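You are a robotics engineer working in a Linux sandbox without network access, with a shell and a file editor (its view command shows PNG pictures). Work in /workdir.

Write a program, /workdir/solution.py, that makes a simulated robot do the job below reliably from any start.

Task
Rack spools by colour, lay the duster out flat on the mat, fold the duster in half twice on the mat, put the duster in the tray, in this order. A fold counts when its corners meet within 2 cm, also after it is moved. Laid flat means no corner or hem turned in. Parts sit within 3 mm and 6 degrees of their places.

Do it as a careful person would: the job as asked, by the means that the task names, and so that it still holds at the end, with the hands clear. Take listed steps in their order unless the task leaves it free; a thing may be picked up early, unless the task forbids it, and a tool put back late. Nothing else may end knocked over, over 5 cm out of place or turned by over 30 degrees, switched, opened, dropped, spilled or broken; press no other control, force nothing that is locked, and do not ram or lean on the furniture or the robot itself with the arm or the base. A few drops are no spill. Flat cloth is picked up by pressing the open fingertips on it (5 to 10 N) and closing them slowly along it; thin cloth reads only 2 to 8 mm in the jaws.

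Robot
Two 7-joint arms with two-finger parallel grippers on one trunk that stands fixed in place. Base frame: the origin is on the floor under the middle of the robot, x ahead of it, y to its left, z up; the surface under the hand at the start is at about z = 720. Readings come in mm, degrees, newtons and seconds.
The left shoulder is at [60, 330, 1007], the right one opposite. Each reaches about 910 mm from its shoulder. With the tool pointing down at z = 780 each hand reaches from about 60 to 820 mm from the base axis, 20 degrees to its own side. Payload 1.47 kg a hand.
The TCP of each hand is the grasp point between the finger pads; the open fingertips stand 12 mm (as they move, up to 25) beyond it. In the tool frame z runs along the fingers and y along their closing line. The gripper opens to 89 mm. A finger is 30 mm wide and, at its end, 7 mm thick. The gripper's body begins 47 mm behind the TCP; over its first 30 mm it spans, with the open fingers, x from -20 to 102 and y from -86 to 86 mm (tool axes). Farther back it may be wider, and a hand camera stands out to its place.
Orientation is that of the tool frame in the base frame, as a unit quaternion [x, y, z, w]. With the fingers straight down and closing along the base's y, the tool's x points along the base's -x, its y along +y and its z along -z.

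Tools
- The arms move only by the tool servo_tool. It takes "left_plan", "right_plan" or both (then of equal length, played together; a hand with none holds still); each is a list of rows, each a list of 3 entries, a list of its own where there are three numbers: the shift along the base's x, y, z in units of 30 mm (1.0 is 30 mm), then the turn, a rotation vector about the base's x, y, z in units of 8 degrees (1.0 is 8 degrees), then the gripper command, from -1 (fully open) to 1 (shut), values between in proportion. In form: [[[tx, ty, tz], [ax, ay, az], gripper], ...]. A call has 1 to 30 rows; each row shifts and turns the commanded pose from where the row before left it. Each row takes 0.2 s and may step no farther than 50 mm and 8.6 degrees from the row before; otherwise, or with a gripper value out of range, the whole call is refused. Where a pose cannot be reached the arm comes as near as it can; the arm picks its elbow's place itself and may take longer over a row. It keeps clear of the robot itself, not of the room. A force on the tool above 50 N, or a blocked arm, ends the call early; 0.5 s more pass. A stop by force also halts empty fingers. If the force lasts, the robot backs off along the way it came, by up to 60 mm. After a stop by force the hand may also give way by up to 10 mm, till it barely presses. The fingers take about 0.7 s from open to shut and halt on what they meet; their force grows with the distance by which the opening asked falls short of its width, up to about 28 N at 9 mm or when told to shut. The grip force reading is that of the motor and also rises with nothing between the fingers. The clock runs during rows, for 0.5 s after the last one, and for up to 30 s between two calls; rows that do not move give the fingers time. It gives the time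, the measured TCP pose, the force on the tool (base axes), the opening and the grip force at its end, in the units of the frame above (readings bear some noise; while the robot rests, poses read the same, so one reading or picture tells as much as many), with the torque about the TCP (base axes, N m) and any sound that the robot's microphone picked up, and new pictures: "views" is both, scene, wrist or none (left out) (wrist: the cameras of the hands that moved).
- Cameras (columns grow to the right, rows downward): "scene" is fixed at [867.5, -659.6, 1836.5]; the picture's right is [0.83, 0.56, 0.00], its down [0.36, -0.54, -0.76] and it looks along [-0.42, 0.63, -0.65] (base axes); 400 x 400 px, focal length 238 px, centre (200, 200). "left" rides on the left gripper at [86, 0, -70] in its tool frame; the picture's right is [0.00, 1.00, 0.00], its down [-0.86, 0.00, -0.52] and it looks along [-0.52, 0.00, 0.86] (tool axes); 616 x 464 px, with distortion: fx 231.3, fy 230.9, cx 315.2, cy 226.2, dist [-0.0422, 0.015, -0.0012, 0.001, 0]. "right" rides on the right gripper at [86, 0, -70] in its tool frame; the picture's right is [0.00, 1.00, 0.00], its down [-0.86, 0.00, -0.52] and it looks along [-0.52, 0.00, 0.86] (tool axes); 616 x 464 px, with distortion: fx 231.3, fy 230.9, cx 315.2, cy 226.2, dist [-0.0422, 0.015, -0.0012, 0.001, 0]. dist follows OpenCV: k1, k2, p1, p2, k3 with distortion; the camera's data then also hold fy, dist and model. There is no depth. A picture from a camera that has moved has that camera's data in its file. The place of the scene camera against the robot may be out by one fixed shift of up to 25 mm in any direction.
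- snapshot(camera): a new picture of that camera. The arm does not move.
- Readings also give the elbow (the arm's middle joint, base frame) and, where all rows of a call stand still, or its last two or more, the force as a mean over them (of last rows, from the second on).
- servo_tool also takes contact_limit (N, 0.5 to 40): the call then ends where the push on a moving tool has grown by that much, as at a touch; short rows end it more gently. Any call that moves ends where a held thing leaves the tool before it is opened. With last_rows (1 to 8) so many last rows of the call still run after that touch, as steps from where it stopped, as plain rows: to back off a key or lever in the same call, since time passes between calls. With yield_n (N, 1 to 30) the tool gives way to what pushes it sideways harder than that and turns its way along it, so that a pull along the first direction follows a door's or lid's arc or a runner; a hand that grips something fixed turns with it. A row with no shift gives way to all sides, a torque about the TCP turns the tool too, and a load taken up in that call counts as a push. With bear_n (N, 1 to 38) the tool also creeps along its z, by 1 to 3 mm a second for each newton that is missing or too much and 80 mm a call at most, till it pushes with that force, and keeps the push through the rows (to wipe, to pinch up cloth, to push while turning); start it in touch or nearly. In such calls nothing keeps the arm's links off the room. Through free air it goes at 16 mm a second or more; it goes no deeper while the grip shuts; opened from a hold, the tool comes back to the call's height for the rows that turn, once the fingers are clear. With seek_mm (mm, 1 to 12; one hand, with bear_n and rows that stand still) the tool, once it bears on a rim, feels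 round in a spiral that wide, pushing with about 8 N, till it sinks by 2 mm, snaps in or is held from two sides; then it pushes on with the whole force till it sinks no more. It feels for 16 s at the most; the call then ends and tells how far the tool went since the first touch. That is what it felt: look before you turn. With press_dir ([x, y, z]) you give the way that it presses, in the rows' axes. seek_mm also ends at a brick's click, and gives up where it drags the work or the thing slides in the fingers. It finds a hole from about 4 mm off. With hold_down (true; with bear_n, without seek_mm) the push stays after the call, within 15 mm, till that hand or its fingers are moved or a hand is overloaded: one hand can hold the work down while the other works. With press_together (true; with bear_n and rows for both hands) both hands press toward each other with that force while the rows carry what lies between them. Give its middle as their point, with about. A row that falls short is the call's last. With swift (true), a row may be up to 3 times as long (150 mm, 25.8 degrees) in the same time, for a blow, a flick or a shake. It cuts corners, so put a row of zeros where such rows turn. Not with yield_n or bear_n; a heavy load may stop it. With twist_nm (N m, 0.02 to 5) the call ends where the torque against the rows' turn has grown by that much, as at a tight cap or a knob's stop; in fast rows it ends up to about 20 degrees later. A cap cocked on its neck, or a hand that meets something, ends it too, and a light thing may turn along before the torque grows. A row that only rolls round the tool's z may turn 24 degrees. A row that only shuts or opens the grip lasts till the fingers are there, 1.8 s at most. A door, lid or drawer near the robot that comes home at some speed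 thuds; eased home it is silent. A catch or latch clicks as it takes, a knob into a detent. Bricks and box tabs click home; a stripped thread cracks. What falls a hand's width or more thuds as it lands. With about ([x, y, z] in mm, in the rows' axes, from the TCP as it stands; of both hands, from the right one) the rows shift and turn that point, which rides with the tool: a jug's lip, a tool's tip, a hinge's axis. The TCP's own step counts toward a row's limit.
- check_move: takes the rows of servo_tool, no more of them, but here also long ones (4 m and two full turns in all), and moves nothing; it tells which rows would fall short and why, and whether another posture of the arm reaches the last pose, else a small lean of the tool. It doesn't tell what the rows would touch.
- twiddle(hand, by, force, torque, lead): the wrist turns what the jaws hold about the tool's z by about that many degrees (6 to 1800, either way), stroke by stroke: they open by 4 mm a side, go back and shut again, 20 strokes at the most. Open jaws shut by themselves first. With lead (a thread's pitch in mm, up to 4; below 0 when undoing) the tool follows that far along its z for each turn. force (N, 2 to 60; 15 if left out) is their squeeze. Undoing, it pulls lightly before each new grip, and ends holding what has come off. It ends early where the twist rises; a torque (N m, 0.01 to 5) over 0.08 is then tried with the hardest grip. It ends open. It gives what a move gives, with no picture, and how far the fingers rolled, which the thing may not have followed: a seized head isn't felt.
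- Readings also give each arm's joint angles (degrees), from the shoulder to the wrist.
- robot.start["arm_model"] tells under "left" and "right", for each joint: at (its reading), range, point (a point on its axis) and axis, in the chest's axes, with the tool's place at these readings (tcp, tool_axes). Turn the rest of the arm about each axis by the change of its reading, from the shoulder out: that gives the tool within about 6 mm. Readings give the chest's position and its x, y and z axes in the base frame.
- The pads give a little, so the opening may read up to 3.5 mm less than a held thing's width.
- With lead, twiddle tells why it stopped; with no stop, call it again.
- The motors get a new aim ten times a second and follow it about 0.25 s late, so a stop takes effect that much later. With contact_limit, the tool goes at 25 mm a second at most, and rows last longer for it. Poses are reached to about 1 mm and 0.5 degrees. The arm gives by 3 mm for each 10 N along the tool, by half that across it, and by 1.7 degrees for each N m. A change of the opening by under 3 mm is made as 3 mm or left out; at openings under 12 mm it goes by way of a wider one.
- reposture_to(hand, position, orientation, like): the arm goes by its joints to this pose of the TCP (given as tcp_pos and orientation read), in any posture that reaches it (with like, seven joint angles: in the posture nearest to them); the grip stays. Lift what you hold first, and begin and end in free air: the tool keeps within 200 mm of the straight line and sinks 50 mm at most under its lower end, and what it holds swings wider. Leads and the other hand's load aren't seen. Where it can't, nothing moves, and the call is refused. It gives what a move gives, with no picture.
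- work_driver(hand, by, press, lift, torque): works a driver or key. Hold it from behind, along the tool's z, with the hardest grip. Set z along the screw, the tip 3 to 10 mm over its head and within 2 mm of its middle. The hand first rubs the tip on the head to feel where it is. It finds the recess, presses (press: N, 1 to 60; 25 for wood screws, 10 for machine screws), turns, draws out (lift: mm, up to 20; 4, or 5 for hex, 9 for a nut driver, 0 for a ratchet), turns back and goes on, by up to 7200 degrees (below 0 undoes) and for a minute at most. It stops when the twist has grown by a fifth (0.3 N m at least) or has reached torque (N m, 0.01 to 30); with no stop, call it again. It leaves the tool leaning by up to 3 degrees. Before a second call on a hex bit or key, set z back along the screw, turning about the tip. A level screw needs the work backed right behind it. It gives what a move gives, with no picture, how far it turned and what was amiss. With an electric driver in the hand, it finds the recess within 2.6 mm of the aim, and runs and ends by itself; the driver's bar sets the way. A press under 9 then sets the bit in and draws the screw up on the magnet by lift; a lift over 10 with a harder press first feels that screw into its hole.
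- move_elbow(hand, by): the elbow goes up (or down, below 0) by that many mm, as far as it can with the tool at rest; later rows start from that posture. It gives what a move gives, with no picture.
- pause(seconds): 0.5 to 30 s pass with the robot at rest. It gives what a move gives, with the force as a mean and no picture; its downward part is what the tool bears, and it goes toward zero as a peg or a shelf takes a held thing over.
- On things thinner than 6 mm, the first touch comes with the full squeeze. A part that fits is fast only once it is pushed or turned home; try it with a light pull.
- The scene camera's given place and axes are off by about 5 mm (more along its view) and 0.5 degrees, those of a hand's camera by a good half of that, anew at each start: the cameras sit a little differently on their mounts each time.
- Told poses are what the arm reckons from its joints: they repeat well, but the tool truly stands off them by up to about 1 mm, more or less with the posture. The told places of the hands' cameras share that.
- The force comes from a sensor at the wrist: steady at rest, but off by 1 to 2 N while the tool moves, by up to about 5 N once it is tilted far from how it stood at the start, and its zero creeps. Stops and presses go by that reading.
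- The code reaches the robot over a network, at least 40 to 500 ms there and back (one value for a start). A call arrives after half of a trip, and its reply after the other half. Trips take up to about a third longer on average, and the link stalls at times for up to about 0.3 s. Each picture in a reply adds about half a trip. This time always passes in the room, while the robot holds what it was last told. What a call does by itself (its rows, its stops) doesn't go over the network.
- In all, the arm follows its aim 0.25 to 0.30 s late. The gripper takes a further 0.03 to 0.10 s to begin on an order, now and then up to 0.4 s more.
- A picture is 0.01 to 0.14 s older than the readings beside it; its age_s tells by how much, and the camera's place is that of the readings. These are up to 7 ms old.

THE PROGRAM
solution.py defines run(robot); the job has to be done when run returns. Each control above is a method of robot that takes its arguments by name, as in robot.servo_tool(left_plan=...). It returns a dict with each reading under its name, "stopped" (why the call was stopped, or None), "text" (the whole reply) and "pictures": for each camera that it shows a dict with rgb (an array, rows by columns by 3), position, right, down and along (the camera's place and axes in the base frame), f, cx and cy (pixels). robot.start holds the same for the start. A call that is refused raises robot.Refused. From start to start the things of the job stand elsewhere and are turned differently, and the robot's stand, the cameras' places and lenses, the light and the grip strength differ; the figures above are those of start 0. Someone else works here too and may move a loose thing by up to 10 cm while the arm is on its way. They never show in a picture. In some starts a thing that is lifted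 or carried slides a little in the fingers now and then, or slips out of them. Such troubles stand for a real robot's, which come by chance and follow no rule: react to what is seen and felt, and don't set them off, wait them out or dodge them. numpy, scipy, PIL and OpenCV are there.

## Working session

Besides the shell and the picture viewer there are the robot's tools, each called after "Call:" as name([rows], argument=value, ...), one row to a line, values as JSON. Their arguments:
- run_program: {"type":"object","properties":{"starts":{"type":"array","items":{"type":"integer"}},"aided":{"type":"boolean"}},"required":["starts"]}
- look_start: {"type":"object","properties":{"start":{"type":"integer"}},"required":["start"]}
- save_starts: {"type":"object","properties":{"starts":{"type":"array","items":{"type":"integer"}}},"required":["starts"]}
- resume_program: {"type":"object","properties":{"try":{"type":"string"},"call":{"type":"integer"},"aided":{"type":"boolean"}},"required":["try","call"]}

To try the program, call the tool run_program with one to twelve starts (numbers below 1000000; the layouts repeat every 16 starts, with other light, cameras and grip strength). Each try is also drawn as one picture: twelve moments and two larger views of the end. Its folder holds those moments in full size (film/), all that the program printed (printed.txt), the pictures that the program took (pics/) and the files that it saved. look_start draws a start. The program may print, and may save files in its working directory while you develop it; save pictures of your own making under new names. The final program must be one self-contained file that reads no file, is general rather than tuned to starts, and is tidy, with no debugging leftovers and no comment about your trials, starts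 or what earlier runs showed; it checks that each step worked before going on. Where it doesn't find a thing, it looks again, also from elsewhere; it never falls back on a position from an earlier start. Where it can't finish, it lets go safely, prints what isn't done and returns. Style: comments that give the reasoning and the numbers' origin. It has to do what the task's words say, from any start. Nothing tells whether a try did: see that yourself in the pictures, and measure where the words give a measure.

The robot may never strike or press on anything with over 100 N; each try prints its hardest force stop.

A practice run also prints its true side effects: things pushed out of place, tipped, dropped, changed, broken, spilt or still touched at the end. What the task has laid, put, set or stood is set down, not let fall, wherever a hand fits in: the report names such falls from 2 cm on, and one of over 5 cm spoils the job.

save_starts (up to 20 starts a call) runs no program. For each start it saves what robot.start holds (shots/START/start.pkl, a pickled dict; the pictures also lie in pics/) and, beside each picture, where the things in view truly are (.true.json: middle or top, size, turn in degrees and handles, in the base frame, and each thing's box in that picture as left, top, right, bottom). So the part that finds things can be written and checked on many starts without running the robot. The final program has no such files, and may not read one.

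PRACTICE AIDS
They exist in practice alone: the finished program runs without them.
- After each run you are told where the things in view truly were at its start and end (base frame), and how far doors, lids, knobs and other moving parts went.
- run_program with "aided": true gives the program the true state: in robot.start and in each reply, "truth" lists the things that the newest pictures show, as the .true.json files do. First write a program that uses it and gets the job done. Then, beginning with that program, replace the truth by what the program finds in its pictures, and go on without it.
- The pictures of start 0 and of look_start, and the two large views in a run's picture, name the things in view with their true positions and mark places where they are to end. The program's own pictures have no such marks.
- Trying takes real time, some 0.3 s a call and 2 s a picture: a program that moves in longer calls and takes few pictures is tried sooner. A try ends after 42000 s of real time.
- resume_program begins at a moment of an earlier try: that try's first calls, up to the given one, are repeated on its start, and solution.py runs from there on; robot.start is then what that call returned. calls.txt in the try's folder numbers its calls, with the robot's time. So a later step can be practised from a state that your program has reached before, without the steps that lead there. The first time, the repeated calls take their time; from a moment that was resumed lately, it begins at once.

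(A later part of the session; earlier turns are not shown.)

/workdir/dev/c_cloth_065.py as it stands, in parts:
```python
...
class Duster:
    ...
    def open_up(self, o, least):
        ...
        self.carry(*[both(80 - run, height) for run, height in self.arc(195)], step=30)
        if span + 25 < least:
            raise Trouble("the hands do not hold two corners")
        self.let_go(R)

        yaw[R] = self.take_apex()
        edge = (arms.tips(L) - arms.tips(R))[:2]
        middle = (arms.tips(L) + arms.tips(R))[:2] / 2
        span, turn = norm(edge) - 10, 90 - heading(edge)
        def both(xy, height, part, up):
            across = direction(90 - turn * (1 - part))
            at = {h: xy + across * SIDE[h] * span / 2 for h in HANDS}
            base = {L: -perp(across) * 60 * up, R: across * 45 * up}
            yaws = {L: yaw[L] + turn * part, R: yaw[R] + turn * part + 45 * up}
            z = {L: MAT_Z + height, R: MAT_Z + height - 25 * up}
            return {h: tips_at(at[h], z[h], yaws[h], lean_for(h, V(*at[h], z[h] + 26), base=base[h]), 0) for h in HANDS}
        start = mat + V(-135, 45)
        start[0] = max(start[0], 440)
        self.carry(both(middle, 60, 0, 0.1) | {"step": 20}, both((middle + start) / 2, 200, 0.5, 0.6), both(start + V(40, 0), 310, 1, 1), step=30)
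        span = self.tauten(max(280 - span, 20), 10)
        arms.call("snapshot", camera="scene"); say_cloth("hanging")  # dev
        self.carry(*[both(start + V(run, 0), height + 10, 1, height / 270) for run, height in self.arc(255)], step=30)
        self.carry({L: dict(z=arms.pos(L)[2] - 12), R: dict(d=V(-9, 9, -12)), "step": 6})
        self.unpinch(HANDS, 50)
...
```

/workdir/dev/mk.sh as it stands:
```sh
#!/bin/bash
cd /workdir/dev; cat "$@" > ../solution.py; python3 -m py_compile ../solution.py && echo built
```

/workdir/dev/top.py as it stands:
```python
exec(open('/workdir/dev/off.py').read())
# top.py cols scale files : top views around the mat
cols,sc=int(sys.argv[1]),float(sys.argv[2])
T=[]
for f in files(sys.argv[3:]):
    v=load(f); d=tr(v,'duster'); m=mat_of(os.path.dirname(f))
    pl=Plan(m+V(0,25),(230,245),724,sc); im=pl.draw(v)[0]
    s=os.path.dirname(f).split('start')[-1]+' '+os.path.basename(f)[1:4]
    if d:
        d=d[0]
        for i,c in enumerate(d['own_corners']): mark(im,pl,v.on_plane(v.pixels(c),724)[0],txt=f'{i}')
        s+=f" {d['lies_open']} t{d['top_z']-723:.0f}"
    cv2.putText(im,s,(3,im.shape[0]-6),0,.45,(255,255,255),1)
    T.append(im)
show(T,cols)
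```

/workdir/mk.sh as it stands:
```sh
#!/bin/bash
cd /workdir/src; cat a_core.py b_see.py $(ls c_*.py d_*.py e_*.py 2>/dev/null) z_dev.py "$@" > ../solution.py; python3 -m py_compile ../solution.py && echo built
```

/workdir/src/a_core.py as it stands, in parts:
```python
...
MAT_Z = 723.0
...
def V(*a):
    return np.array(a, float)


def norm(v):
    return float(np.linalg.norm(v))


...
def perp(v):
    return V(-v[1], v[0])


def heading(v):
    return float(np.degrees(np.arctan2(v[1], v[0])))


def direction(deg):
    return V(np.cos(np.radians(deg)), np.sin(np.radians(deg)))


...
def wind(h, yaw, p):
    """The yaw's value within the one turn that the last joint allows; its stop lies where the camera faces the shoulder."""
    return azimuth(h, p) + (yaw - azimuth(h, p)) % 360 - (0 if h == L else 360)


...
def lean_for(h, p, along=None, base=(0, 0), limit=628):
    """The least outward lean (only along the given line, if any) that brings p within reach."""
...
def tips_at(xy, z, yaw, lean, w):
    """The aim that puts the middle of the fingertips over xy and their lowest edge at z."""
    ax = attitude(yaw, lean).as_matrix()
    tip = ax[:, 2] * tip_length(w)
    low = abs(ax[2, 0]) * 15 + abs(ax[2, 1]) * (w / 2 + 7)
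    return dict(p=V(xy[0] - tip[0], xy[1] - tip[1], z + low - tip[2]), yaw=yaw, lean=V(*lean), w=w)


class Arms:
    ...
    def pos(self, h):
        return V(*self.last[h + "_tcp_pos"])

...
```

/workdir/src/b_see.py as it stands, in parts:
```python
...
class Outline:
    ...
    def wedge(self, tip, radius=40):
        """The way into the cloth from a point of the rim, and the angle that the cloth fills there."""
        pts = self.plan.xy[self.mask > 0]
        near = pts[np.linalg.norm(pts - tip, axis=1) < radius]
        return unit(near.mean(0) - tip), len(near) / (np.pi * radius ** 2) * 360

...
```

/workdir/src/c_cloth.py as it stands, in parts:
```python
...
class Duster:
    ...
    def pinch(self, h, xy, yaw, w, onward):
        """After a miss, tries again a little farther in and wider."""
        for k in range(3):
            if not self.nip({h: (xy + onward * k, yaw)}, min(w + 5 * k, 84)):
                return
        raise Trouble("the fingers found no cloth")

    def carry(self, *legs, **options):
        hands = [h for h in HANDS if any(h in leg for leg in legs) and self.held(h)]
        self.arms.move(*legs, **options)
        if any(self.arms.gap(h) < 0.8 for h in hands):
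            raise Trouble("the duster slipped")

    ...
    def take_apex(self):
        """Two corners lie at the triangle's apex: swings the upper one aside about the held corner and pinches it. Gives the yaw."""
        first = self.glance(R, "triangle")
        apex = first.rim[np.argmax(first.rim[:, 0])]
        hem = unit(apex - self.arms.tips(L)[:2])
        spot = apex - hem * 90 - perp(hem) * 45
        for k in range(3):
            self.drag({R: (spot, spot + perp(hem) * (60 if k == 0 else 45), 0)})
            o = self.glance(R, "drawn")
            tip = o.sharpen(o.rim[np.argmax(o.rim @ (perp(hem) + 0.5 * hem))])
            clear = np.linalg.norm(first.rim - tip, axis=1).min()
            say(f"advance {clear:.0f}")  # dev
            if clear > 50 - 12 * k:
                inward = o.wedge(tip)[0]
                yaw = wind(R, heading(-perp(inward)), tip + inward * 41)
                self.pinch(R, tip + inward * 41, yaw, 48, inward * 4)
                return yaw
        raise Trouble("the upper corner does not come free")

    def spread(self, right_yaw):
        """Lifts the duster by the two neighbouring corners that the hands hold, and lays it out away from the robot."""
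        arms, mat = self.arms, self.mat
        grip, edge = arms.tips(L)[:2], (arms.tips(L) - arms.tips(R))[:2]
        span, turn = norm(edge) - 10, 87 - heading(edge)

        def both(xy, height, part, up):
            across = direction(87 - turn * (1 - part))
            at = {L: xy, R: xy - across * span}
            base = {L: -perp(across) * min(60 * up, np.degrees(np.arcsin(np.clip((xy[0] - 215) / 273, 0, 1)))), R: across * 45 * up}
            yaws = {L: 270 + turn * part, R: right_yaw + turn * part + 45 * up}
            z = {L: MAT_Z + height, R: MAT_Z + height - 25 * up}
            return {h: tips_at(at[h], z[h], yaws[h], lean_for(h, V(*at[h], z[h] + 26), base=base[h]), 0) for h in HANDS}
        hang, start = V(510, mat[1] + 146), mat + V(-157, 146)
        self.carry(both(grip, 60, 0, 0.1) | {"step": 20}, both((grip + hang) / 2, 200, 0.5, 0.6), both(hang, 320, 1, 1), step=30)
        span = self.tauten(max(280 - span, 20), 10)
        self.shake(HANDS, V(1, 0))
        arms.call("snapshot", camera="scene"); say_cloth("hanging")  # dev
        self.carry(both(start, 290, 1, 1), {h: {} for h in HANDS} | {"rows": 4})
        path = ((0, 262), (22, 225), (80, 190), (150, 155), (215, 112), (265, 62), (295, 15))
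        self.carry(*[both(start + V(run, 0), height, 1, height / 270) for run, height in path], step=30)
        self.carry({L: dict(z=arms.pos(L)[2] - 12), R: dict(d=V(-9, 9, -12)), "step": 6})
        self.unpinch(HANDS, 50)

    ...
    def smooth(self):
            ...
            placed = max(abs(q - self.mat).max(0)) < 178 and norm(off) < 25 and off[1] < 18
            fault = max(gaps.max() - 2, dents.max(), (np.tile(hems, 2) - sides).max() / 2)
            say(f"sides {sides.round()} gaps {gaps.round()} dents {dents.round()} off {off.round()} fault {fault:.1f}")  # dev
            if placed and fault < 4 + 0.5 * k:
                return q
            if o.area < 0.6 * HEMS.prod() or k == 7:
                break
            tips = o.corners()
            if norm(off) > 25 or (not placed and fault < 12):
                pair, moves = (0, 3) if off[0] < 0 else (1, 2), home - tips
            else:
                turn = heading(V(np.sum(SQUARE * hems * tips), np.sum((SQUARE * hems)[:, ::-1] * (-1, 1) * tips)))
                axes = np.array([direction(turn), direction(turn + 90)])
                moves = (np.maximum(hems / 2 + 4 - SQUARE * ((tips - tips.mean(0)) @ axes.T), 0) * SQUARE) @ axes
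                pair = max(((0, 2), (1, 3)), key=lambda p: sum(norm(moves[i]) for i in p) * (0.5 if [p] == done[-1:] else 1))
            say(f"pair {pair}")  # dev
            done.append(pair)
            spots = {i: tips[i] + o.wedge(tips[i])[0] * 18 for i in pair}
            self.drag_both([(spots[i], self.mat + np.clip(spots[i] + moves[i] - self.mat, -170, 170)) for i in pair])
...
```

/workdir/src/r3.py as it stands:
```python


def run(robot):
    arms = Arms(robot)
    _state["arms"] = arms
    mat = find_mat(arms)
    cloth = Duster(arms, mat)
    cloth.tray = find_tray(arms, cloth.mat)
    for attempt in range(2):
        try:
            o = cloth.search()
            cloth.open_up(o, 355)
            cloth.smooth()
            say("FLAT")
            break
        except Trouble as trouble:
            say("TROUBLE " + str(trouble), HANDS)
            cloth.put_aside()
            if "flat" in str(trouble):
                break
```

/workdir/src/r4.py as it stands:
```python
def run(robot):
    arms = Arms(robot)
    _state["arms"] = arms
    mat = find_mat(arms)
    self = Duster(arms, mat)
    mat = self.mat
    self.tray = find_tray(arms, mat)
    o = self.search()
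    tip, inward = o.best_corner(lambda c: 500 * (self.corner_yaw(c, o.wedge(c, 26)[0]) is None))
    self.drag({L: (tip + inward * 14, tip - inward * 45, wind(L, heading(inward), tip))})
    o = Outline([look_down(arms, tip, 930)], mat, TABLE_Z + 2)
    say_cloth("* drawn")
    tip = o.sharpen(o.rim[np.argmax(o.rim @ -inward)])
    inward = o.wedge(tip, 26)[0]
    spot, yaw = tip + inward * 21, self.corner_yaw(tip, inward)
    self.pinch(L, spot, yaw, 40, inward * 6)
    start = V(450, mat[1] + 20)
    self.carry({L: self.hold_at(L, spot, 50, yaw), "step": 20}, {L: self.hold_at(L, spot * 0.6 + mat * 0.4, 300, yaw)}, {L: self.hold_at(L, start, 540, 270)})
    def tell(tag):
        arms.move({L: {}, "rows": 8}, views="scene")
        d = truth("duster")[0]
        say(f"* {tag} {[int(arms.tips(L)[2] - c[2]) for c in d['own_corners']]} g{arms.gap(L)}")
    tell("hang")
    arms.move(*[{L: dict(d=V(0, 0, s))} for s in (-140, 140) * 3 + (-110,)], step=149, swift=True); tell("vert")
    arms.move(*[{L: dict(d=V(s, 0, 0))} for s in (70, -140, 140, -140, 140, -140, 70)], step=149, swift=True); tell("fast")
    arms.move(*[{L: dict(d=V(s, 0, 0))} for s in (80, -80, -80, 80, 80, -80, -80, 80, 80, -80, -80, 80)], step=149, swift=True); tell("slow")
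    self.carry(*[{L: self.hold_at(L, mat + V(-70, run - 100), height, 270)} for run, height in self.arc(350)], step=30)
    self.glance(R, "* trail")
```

Call:
run_program(starts=[0,1,2,3,4,5,8,9,10,13], aided=true)

```text
start 0: the program ran to its end; ended at 257 s after 103 calls; force stops 0; side effects: none; picture: runs/070_start0/film.png
truly, at the start (base frame, mm): spool middle [555.0, -374.0, 746.0], turned -101.0 degrees; spool middle [434.0, -334.0, 746.0], turned -98.0 degrees; spool middle [573.0, -455.0, 746.0], turned 7.0 degrees; spool middle [548.0, -297.0, 746.0], turned 128.0 degrees; spool middle [487.0, -427.0, 746.0], turned 179.0 degrees; spool middle [679.0, -333.0, 746.0], turned 95.0 degrees; duster middle [516.0, 349.0, 737.0], its own corners [[547.0, 467.0, 721.0], [516.0, 372.0, 720.0], [438.0, 277.0, 721.0], [550.0, 338.0, 721.0]], 26% lying open; mat top [600.0, 25.0, 723.0], turned -90.0 degrees; duster tray top [730.0, 350.0, 724.0], turned -90.0 degrees; spool rack middle [605.0, -205.0, 749.0], turned -90.0 degrees
truly, at the end (base frame, mm): spool middle [555.0, -374.0, 746.0], turned -101.0 degrees; spool middle [434.0, -334.0, 746.0], turned -98.0 degrees; spool middle [573.0, -455.0, 746.0], turned 7.0 degrees; spool middle [548.0, -297.0, 746.0], turned 128.0 degrees; spool middle [487.0, -427.0, 746.0], turned 179.0 degrees; spool middle [679.0, -333.0, 746.0], turned 95.0 degrees; duster middle [603.0, 35.0, 724.0], its own corners [[754.0, 166.0, 724.0], [459.0, 180.0, 724.0], [453.0, -96.0, 724.0], [729.0, -88.0, 724.0]], 99% lying open; mat top [600.0, 25.0, 723.0], turned -90.0 degrees; duster tray top [730.0, 350.0, 724.0], turned -90.0 degrees; spool rack middle [605.0, -205.0, 749.0], turned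 -90.0 degrees; tray middle [730.0, 350.0, 731.0], turned -90.0 degrees

start 1: the program ran to its end; ended at 221 s after 86 calls; force stops 0; side effects: none; picture: runs/070_start1/film.png
truly, at the start (base frame, mm): spool middle [497.0, -447.0, 746.0], turned 165.0 degrees; spool middle [385.0, -355.0, 746.0], turned -16.0 degrees; spool middle [783.0, -370.0, 746.0], turned -13.0 degrees; spool middle [495.0, -372.0, 746.0], turned -16.0 degrees; spool middle [385.0, -494.0, 746.0], turned 31.0 degrees; spool middle [656.0, -367.0, 746.0], turned 25.0 degrees; duster middle [410.0, 348.0, 737.0], its own corners [[468.0, 441.0, 721.0], [402.0, 365.0, 721.0], [420.0, 306.0, 767.0], [471.0, 401.0, 721.0]], 31% lying open; mat top [550.0, -25.0, 723.0], turned -90.0 degrees; duster tray top [680.0, 300.0, 724.0], turned -90.0 degrees; spool rack middle [555.0, -255.0, 749.0], turned -90.0 degrees; tray middle [680.0, 300.0, 731.0], turned -90.0 degrees
truly, at the end (base frame, mm): spool middle [497.0, -447.0, 746.0], turned 165.0 degrees; spool middle [385.0, -355.0, 746.0], turned -16.0 degrees; spool middle [783.0, -370.0, 746.0], turned -13.0 degrees; spool middle [495.0, -372.0, 746.0], turned -16.0 degrees; spool middle [385.0, -494.0, 746.0], turned 31.0 degrees; spool middle [656.0, -367.0, 746.0], turned 25.0 degrees; duster middle [549.0, -1.0, 724.0], its own corners [[685.0, 151.0, 724.0], [684.0, -141.0, 732.0], [410.0, -152.0, 724.0], [410.0, 146.0, 724.0]], 100% lying open; mat top [550.0, -25.0, 723.0], turned -90.0 degrees; duster tray top [680.0, 300.0, 724.0], turned -90.0 degrees; spool rack middle [555.0, -255.0, 749.0], turned -90.0 degrees; tray middle [680.0, 300.0, 731.0], turned -90.0 degrees

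start 2: the program ran to its end; ended at 241 s after 90 calls; force stops 0; side effects: none; picture: runs/070_start2/film.png
truly, at the start (base frame, mm): spool middle [562.0, -565.0, 746.0], turned 124.0 degrees; spool middle [540.0, -404.0, 746.0], turned 77.0 degrees; spool middle [751.0, -514.0, 746.0], turned 25.0 degrees; spool middle [634.0, -402.0, 746.0], turned 117.0 degrees; spool middle [551.0, -484.0, 746.0], turned 31.0 degrees; spool middle [758.0, -404.0, 746.0], turned -158.0 degrees; duster middle [507.0, 302.0, 739.0], its own corners [[547.0, 394.0, 721.0], [494.0, 308.0, 721.0], [549.0, 285.0, 727.0], [549.0, 359.0, 721.0]], 28% lying open; mat top [650.0, -75.0, 723.0], turned -90.0 degrees; duster tray top [780.0, 250.0, 724.0], turned -90.0 degrees
truly, at the end (base frame, mm): spool middle [562.0, -565.0, 746.0], turned 124.0 degrees; spool middle [540.0, -404.0, 746.0], turned 77.0 degrees; spool middle [751.0, -514.0, 746.0], turned 25.0 degrees; spool middle [634.0, -402.0, 746.0], turned 117.0 degrees; spool middle [551.0, -484.0, 746.0], turned 31.0 degrees; spool middle [758.0, -404.0, 746.0], turned -158.0 degrees; duster middle [642.0, -57.0, 724.0], its own corners [[789.0, 68.0, 724.0], [499.0, 85.0, 734.0], [496.0, -187.0, 724.0], [780.0, -198.0, 733.0]], 97% lying open; mat top [650.0, -75.0, 723.0], turned -90.0 degrees; duster tray top [780.0, 250.0, 724.0], turned -90.0 degrees; spool rack middle [655.0, -305.0, 749.0], turned -90.0 degrees; tray middle [780.0, 250.0, 731.0], turned -90.0 degrees

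start 3: the program ran to its end; ended at 203 s after 78 calls; force stops 0; side effects: none; picture: runs/070_start3/film.png
truly, at the start (base frame, mm): spool middle [563.0, -403.0, 746.0], turned -93.0 degrees; spool middle [347.0, -368.0, 746.0], turned 15.0 degrees; spool middle [748.0, -323.0, 746.0], turned -6.0 degrees; spool middle [472.0, -347.0, 746.0], turned -165.0 degrees; spool middle [420.0, -489.0, 746.0], turned -128.0 degrees; spool middle [665.0, -339.0, 746.0], turned 116.0 degrees; duster middle [406.0, 361.0, 737.0], its own corners [[440.0, 469.0, 721.0], [406.0, 383.0, 720.0], [395.0, 326.0, 755.0], [460.0, 416.0, 721.0]], 24% lying open; mat top [500.0, -25.0, 723.0], turned -90.0 degrees; duster tray top [630.0, 300.0, 724.0], turned -90.0 degrees; tray middle [630.0, 300.0, 731.0], turned -90.0 degrees; blue shorts middle [504.0, -798.0, 740.0], its own corners (two of the hem, then the upper outer ends) [[566.0, -874.0, 751.0], [466.0, -805.0, 721.0], [569.0, -786.0, 722.0], [542.0, -893.0, 730.0]], the middle of its top edge [614.0, -854.0, 723.0], 25% lying open
truly, at the end (base frame, mm): spool middle [563.0, -403.0, 746.0], turned -93.0 degrees; spool middle [347.0, -368.0, 746.0], turned 15.0 degrees; spool middle [748.0, -323.0, 746.0], turned -6.0 degrees; spool middle [472.0, -347.0, 746.0], turned -165.0 degrees; spool middle [420.0, -489.0, 746.0], turned -128.0 degrees; spool middle [665.0, -339.0, 746.0], turned 116.0 degrees; duster middle [512.0, 1.0, 724.0], its own corners [[655.0, 142.0, 729.0], [361.0, 137.0, 724.0], [367.0, -141.0, 726.0], [663.0, -132.0, 731.0]], 99% lying open; mat top [500.0, -25.0, 723.0], turned -90.0 degrees; duster tray top [630.0, 300.0, 724.0], turned -90.0 degrees; spool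 rack middle [505.0, -255.0, 749.0], turned -90.0 degrees; tray middle [630.0, 300.0, 731.0], turned -90.0 degrees

start 4: the program ran to its end; ended at 191 s after 73 calls; force stops 0; side effects: none; picture: runs/070_start4/film.png
truly, at the start (base frame, mm): spool middle [510.0, -461.0, 746.0], turned 159.0 degrees; spool middle [386.0, -313.0, 746.0], turned -1.0 degrees; spool middle [672.0, -303.0, 746.0], turned -86.0 degrees; spool middle [484.0, -289.0, 746.0], turned 120.0 degrees; spool middle [366.0, -381.0, 746.0], turned 179.0 degrees; spool middle [589.0, -316.0, 746.0], turned 19.0 degrees; duster middle [408.0, 374.0, 735.0], its own corners [[455.0, 475.0, 721.0], [380.0, 384.0, 721.0], [398.0, 354.0, 762.0], [457.0, 437.0, 721.0]], 29% lying open; mat top [500.0, 25.0, 723.0], turned -90.0 degrees; duster tray top [630.0, 350.0, 724.0], turned -90.0 degrees; spool rack middle [505.0, -205.0, 749.0], turned -90.0 degrees; tray middle [630.0, 350.0, 731.0], turned -90.0 degrees
truly, at the end (base frame, mm): spool middle [510.0, -461.0, 746.0], turned 159.0 degrees; spool middle [386.0, -313.0, 746.0], turned -1.0 degrees; spool middle [672.0, -303.0, 746.0], turned -86.0 degrees; spool middle [484.0, -289.0, 746.0], turned 120.0 degrees; spool middle [366.0, -381.0, 746.0], turned 179.0 degrees; spool middle [589.0, -316.0, 746.0], turned 19.0 degrees; duster middle [516.0, 46.0, 724.0], its own corners [[650.0, 187.0, 740.0], [363.0, 176.0, 724.0], [378.0, -100.0, 726.0], [673.0, -76.0, 730.0]], 98% lying open; mat top [500.0, 25.0, 723.0], turned -90.0 degrees; duster tray top [630.0, 350.0, 724.0], turned -90.0 degrees; spool rack middle [505.0, -205.0, 749.0], turned -90.0 degrees; tray middle [630.0, 350.0, 731.0],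 turned -90.0 degrees

start 5: the program ran to its end; ended at 231 s after 102 calls; force stops 0; side effects: none; picture: runs/070_start5/film.png
truly, at the start (base frame, mm): spool middle [522.0, -315.0, 746.0], turned -111.0 degrees; spool middle [424.0, -279.0, 746.0], turned -122.0 degrees; spool middle [685.0, -358.0, 746.0], turned -49.0 degrees; spool middle [543.0, -240.0, 746.0], turned 153.0 degrees; spool middle [435.0, -370.0, 746.0], turned -135.0 degrees; spool middle [701.0, -268.0, 746.0], turned 61.0 degrees; duster middle [481.0, 428.0, 734.0], its own corners [[506.0, 545.0, 721.0], [475.0, 458.0, 720.0], [448.0, 404.0, 741.0], [557.0, 490.0, 721.0]], 31% lying open; mat top [600.0, 75.0, 723.0], turned -90.0 degrees; duster tray top [730.0, 400.0, 724.0], turned -90.0 degrees; spool rack middle [605.0, -155.0, 749.0], turned -90.0 degrees
truly, at the end (base frame, mm): spool middle [522.0, -315.0, 746.0], turned -111.0 degrees; spool middle [424.0, -279.0, 746.0], turned -122.0 degrees; spool middle [685.0, -358.0, 746.0], turned -49.0 degrees; spool middle [543.0, -240.0, 746.0], turned 153.0 degrees; spool middle [435.0, -370.0, 746.0], turned -135.0 degrees; spool middle [701.0, -268.0, 746.0], turned 61.0 degrees; duster middle [600.0, 82.0, 724.0], its own corners [[754.0, 215.0, 724.0], [458.0, 228.0, 724.0], [445.0, -49.0, 725.0], [740.0, -61.0, 728.0]], 100% lying open; mat top [600.0, 75.0, 723.0], turned -90.0 degrees; duster tray top [730.0, 400.0, 724.0], turned -90.0 degrees; spool rack middle [605.0, -155.0, 749.0], turned -90.0 degrees; tray middle [730.0, 400.0, 731.0], turned -90.0 degrees

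start 8: the program ran to its end; ended at 254 s after 110 calls; force stops 0; side effects: none; picture: runs/070_start8/film.png
truly, at the start (base frame, mm): spool middle [644.0, -417.0, 746.0], turned -157.0 degrees; spool middle [454.0, -283.0, 746.0], turned 86.0 degrees; spool middle [756.0, -411.0, 746.0], turned -52.0 degrees; spool middle [586.0, -322.0, 746.0], turned -12.0 degrees; spool middle [454.0, -362.0, 746.0], turned -89.0 degrees; spool middle [745.0, -305.0, 746.0], turned 12.0 degrees; duster middle [458.0, 367.0, 737.0], its own corners [[512.0, 455.0, 721.0], [474.0, 385.0, 721.0], [469.0, 346.0, 742.0], [512.0, 395.0, 721.0]], 29% lying open; mat top [600.0, 25.0, 723.0], turned -90.0 degrees; duster tray top [730.0, 350.0, 724.0], turned -90.0 degrees; spool rack middle [605.0, -205.0, 749.0], turned -90.0 degrees; tray middle [730.0, 350.0, 731.0], turned -90.0 degrees
truly, at the end (base frame, mm): spool middle [644.0, -417.0, 746.0], turned -157.0 degrees; spool middle [454.0, -283.0, 746.0], turned 86.0 degrees; spool middle [756.0, -411.0, 746.0], turned -52.0 degrees; spool middle [586.0, -322.0, 746.0], turned -12.0 degrees; spool middle [454.0, -362.0, 746.0], turned -89.0 degrees; spool middle [745.0, -305.0, 746.0], turned 12.0 degrees; duster middle [616.0, 34.0, 724.0], its own corners [[761.0, 167.0, 726.0], [469.0, 173.0, 724.0], [471.0, -99.0, 724.0], [746.0, -87.0, 724.0]], 98% lying open; mat top [600.0, 25.0, 723.0], turned -90.0 degrees; duster tray top [730.0, 350.0, 724.0], turned -90.0 degrees; spool rack middle [605.0, -205.0, 749.0], turned -90.0 degrees; tray middle [730.0, 350.0, 731.0], turned -90.0 degrees

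start 9: the program ran to its end; ended at 275 s after 110 calls; force stops 0; side effects: none; picture: runs/070_start9/film.png
truly, at the start (base frame, mm): spool middle [570.0, -417.0, 746.0], turned -19.0 degrees; spool middle [474.0, -346.0, 746.0], turned -55.0 degrees; spool middle [717.0, -467.0, 746.0], turned -45.0 degrees; spool middle [600.0, -326.0, 746.0], turned -2.0 degrees; spool middle [454.0, -445.0, 746.0], turned 10.0 degrees; spool middle [667.0, -346.0, 746.0], turned 19.0 degrees; duster middle [468.0, 258.0, 735.0], its own corners [[476.0, 380.0, 721.0], [443.0, 270.0, 721.0], [436.0, 210.0, 731.0], [517.0, 299.0, 721.0]], 33% lying open; mat top [600.0, -25.0, 723.0], turned -90.0 degrees; duster tray top [730.0, 300.0, 724.0], turned -90.0 degrees; blue shorts middle [604.0, -798.0, 740.0], its own corners (two of the hem, then the upper outer ends) [[666.0, -874.0, 751.0], [566.0, -805.0, 721.0], [669.0, -786.0, 722.0], [642.0, -893.0, 730.0]], the middle of its top edge [714.0, -854.0, 723.0], 25% lying open; tray middle [730.0, 300.0, 731.0], turned -90.0 degrees
truly, at the end (base frame, mm): spool middle [570.0, -417.0, 746.0], turned -19.0 degrees; spool middle [474.0, -346.0, 746.0], turned -55.0 degrees; spool middle [717.0, -467.0, 746.0], turned -45.0 degrees; spool middle [600.0, -326.0, 746.0], turned -2.0 degrees; spool middle [454.0, -445.0, 746.0], turned 10.0 degrees; spool middle [667.0, -346.0, 746.0], turned 19.0 degrees; duster middle [601.0, -4.0, 724.0], its own corners [[747.0, 135.0, 728.0], [450.0, 133.0, 724.0], [455.0, -143.0, 724.0], [750.0, -139.0, 730.0]], 100% lying open; mat top [600.0, -25.0, 723.0], turned -90.0 degrees; duster tray top [730.0, 300.0, 724.0], turned -90.0 degrees; spool rack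 middle [605.0, -255.0, 749.0], turned -90.0 degrees; tray middle [730.0, 300.0, 731.0], turned -90.0 degrees

start 10: the program ran to its end; ended at 252 s after 103 calls; force stops 0; side effects: none; picture: runs/070_start10/film.png
truly, at the start (base frame, mm): spool middle [609.0, -655.0, 746.0], turned 136.0 degrees; spool middle [555.0, -522.0, 746.0], turned 24.0 degrees; spool middle [749.0, -522.0, 746.0], turned -54.0 degrees; spool middle [621.0, -441.0, 746.0], turned -47.0 degrees; spool middle [431.0, -492.0, 746.0], turned 68.0 degrees; spool middle [746.0, -436.0, 746.0], turned -6.0 degrees; duster middle [477.0, 170.0, 737.0], its own corners [[490.0, 282.0, 721.0], [451.0, 180.0, 721.0], [462.0, 145.0, 766.0], [538.0, 214.0, 721.0]], 27% lying open; mat top [600.0, -125.0, 723.0], turned -90.0 degrees; duster tray top [730.0, 200.0, 724.0], turned -90.0 degrees; spool rack middle [605.0, -355.0, 749.0], turned -90.0 degrees; tray middle [730.0, 200.0, 731.0], turned -90.0 degrees
truly, at the end (base frame, mm): spool middle [609.0, -655.0, 746.0], turned 136.0 degrees; spool middle [555.0, -522.0, 746.0], turned 24.0 degrees; spool middle [749.0, -522.0, 746.0], turned -54.0 degrees; spool middle [621.0, -441.0, 746.0], turned -47.0 degrees; spool middle [431.0, -492.0, 746.0], turned 68.0 degrees; spool middle [746.0, -436.0, 746.0], turned -6.0 degrees; duster middle [614.0, -105.0, 724.0], its own corners [[751.0, 40.0, 729.0], [456.0, 23.0, 724.0], [478.0, -251.0, 724.0], [755.0, -216.0, 724.0]], 99% lying open; mat top [600.0, -125.0, 723.0], turned -90.0 degrees; duster tray top [730.0, 200.0, 724.0], turned -90.0 degrees; spool rack middle [605.0, -355.0, 749.0], turned -90.0 degrees; tray middle [730.0, 200.0, 731.0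], turned -90.0 degrees

start 13: the program ran to its end; ended at 255 s after 103 calls; force stops 0; side effects: none; picture: runs/070_start13/film.png
truly, at the start (base frame, mm): spool middle [540.0, -363.0, 746.0], turned 7.0 degrees; spool middle [358.0, -316.0, 746.0], turned 118.0 degrees; spool middle [572.0, -438.0, 746.0], turned -66.0 degrees; spool middle [498.0, -274.0, 746.0], turned -142.0 degrees; spool middle [447.0, -437.0, 746.0], turned -47.0 degrees; spool middle [586.0, -250.0, 746.0], turned 7.0 degrees; duster middle [414.0, 389.0, 736.0], its own corners [[478.0, 479.0, 721.0], [427.0, 399.0, 721.0], [417.0, 363.0, 734.0], [473.0, 433.0, 721.0]], 29% lying open; mat top [550.0, 75.0, 723.0], turned -90.0 degrees; duster tray top [680.0, 400.0, 724.0], turned -90.0 degrees; spool rack middle [555.0, -155.0, 749.0], turned -90.0 degrees; tray middle [680.0, 400.0, 731.0], turned -90.0 degrees
truly, at the end (base frame, mm): spool middle [540.0, -363.0, 746.0], turned 7.0 degrees; spool middle [358.0, -316.0, 746.0], turned 118.0 degrees; spool middle [572.0, -438.0, 746.0], turned -66.0 degrees; spool middle [498.0, -274.0, 746.0], turned -142.0 degrees; spool middle [447.0, -437.0, 746.0], turned -47.0 degrees; spool middle [586.0, -250.0, 746.0], turned 7.0 degrees; duster middle [555.0, 93.0, 724.0], its own corners [[703.0, 233.0, 729.0], [408.0, 227.0, 724.0], [408.0, -50.0, 724.0], [674.0, -16.0, 724.0]], 98% lying open; mat top [550.0, 75.0, 723.0], turned -90.0 degrees; duster tray top [680.0, 400.0, 724.0], turned -90.0 degrees; spool rack middle [555.0, -155.0, 749.0], turned -90.0 degrees; tray middle [680.0, 400.0, 731.0], turned -90.0 degrees
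```

```bash
cd /workdir; python3 dev/sm.py 070
```

```text
== 0:
  @10 .26 g2.1 len371 g2.4 span391 tri@38 adv57 g3.1 @61=.94/f32 p13 @67=.92/f35 p03 @73=.96/f24 p13 @79=.96/f22 p02 @85=.99/f19 p13 @91=.98/f18 p02 @97=.98/f15 p13 @103=.99/f15 X(duster does not come flat)
== 1:
  @10 .31 g2.0 len356 g2.3 span396 tri@38 adv45 adv50 g2.7 @68=.65/f59 p03 @74=.95/f37 p13 @80=.99/f7 p02 @86=1.0/f4 FLAT
== 2:
  @9 .28 g1.9 len336 g2.6 span364 tri@37 adv16 adv65 g2.6 @66=.91/f39 p13 @72=.86/f44 p03 @78=.97/f13 p02 @84=.98/f12 p13 @90=.97/f5 FLAT
== 3:
  @10 .24 X(hand can't get at a corner)
  @19 .28 g2.5 len374 g2.5 span401 tri@48 adv55 g2.0 @72=.94/f25 p13 @78=.99/f3 FLAT
== 4:
  @10 .29 g2.4 len379 g3.2 span390 tri@38 adv55 g2.4 @61=.89/f40 p13 @67=.9/f40 p13 @73=.98/f3 FLAT
== 5:
  @9 .31 g2.0 len372 g2.0 span395 tri@37 adv56 g2.5 @60=.92/f49 p13 @66=.9/f42 p03 @72=.9/f43 p03 @78=.96/f49 p13 @84=.9/f41 p03 @90=.94/f46 p02 @96=.98/f38 p13 @102=1.0/f4 FLAT
== 8:
  @10 .29 g2.0 len380 g2.5 span395 tri@38 adv46 adv71 g2.5 @68=.92/f34 p13 @74=.93/f38 p03 @80=.97/f25 p13 @86=.95/f18 p02 @92=.98/f13 p13 @98=1.0/f16 p02 @104=.98/f15 p13 @110=.98/f17 X(duster does not come flat)
== 9:
  @10 .33 g2.5 len319 g9.9 span400 tri@38 adv47 adv65 g2.5 @68=.91/f22 p13 @74=.98/f13 p02 @80=.98/f21 p13 @86=.99/f14 p02 @92=.99/f15 p13 @98=.97/f8 p03 @104=.99/f9 p13 @110=1.0/f3 FLAT
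== 10:
  @9 .27 g2.0 len374 g2.4 span399 tri@37 adv60 g2.4 @61=.94/f40 p13 @67=.98/f30 p02 @73=.98/f23 p13 @79=.99/f12 p02 @85=.99/f12 p13 @91=1.0/f11 p02 @97=1.0/f10 p13 @103=.99/f13 X(duster does not come flat)
== 13:
  @10 .29 g1.9 len367 g3.2 span391 tri@38 adv53 g1.9 @61=.93/f49 p03 @67=.93/f40 p03 @73=.93/f48 p03 @79=.96/f39 p13 @85=.97/f37 p13 @91=.97/f37 p13 @97=.97/f32 p13 @103=.98/f22 X(duster does not come flat)
```

```bash
cd /workdir; python3 dev/top.py 6 1.7 070s0:61r,67r,73r,79r,85r,103r 070s8:68r,74r,80r,86r,92r,110r 070s10:61r,67r,73r,79r,85r,103r 070s13:61r,67r,79r,85r,97r,103r 070s5:60r,66r,78r,84r 070s3:72r 070s4:61r
```

```text
(no output)
```

View /workdir/dev/v/a.png

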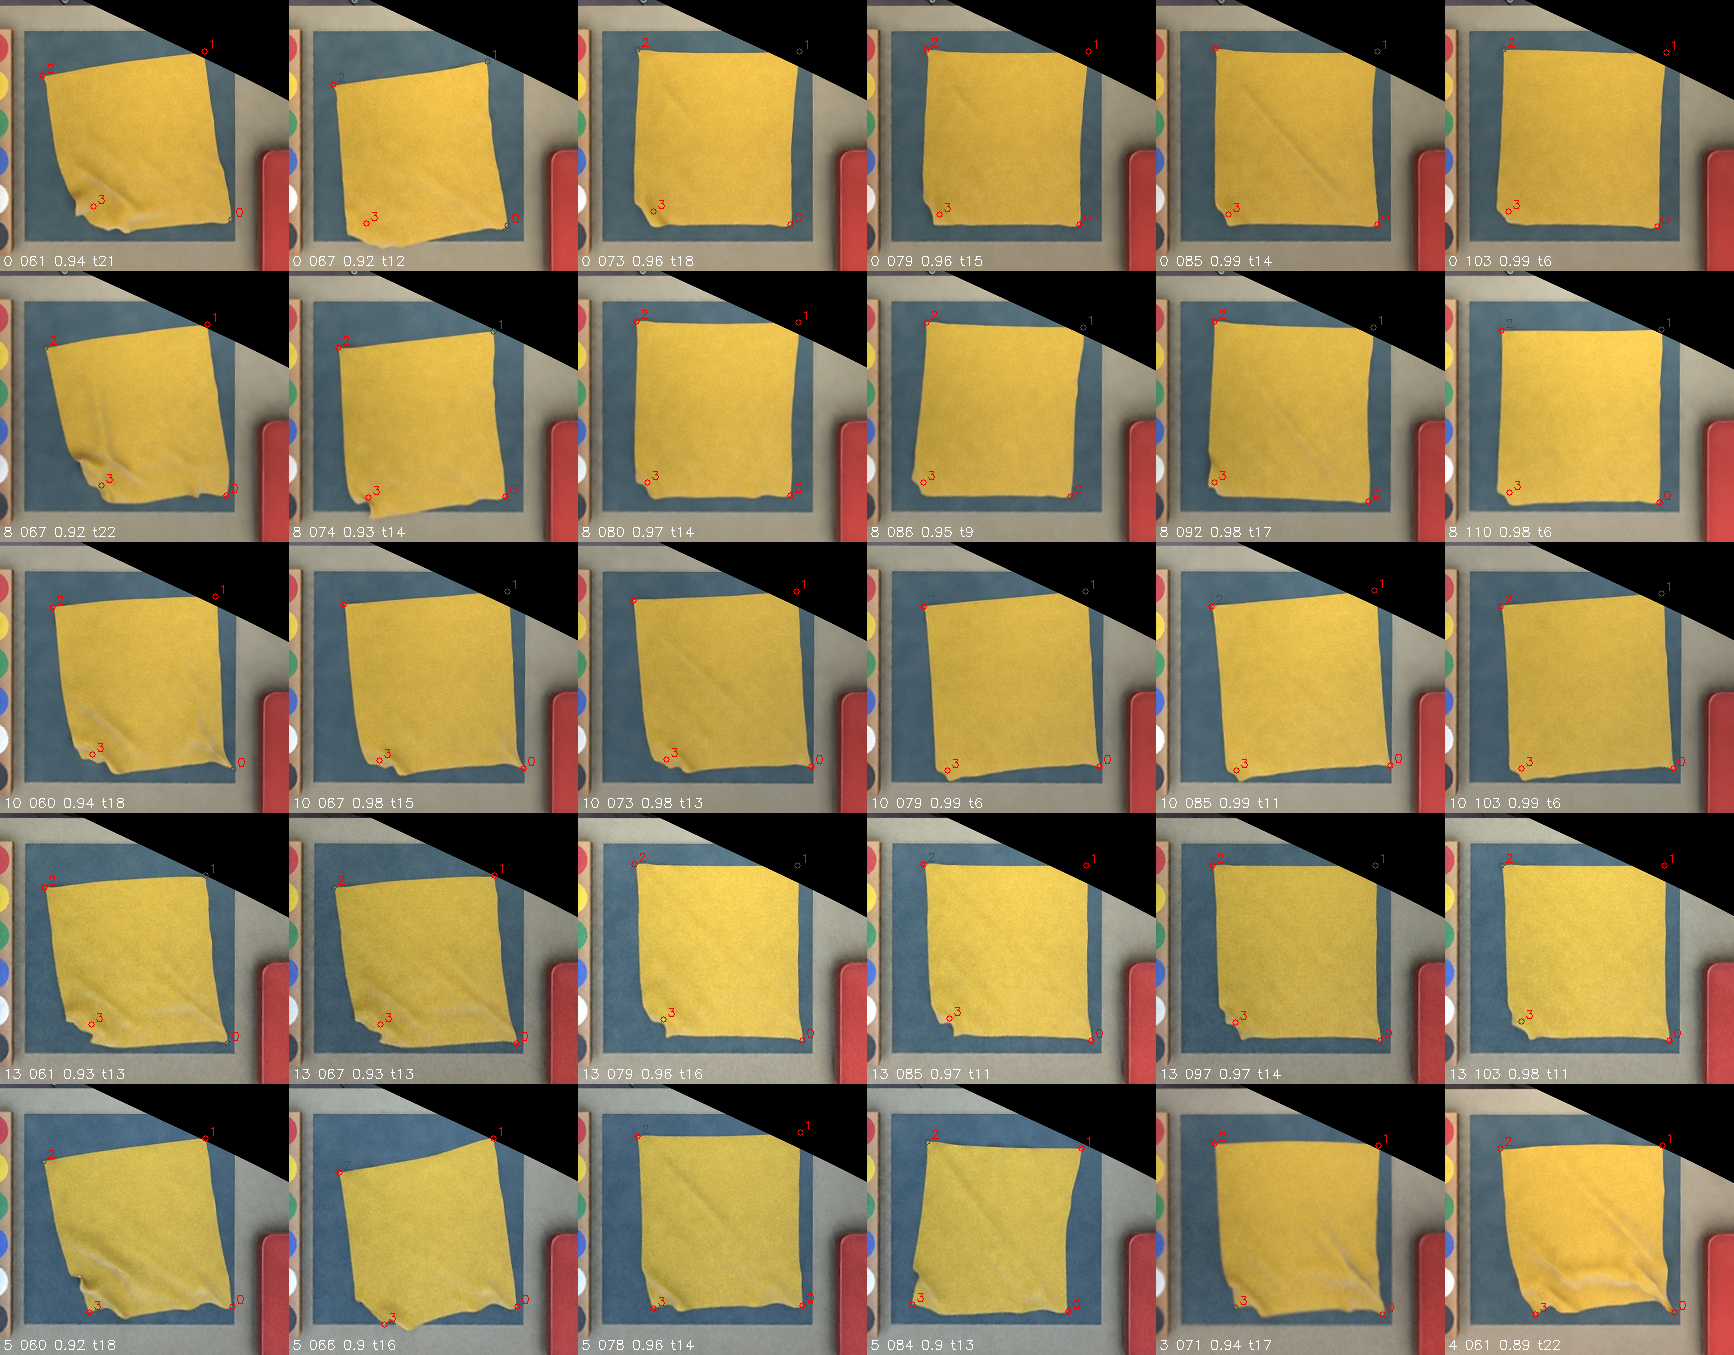

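```bash
cd /workdir; cp src/c_cloth.py dev/c_cloth_070.py; python3 - <<'E'
p='src/c_cloth.py'; s=open(p).read()
def cut(a,b,new):
    global s
    i=s.index(a); j=s.index(b,i); s=s[:i]+new+s[j:]
s=s.replace('''                inward = o.wedge(tip)[0]
                yaw = wind(R, heading(-perp(inward)), tip + inward * 41)
                self.pinch(R, tip + inward * 41, yaw, 48, inward * 4)
''','''                inward = o.wedge(tip, 26)[0]
                yaw = wind(R, heading(inward), tip)
                self.pinch(R, tip + inward * 21, yaw, 40, inward * 6)
''')
cut('        span, turn = norm(edge) - 10, 87','        hang, start','''        span, turn = norm(edge) - 10, 90 - heading(edge)

        def both(xy, height, part, up):
            across = direction(90 - turn * (1 - part))
            at, yaw = {L: xy, R: xy - across * span}, {L: 270 + turn * part, R: right_yaw + turn * part}
            lean = -perp(across) * min(60 * up, np.degrees(np.arcsin(np.clip((xy[0] - 215) / 273, 0, 1))))
            return {h: tips_at(at[h], MAT_Z + height, yaw[h], lean_for(h, V(*at[h], MAT_Z + height + 26), base=lean), 0) for h in HANDS}
''')
s=s.replace('''        self.carry({L: dict(z=arms.pos(L)[2] - 12), R: dict(d=V(-9, 9, -12)), "step": 6})
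''','''        self.carry(both(start + V(295, 0), 3, 1, 0), step=6)
''')
s=s.replace('''            if norm(off) > 25 or (not placed and fault < 12):
                pair, moves = (0, 3) if off[0] < 0 else (1, 2), home - tips
''','''            moves = home - tips
            near, far = -moves[[0, 3], 0].mean(), moves[[1, 2], 0].mean()
            if near > 15 or (far > 15 and near < -12) or (not placed and fault < 12):
                pair = (0, 3) if (near > 15 or near > far) and done[-1:] != [(0, 3)] else (1, 2)
''')
open(p,'w').write(s)
E
./mk.sh r3.py
```

```text
built
```

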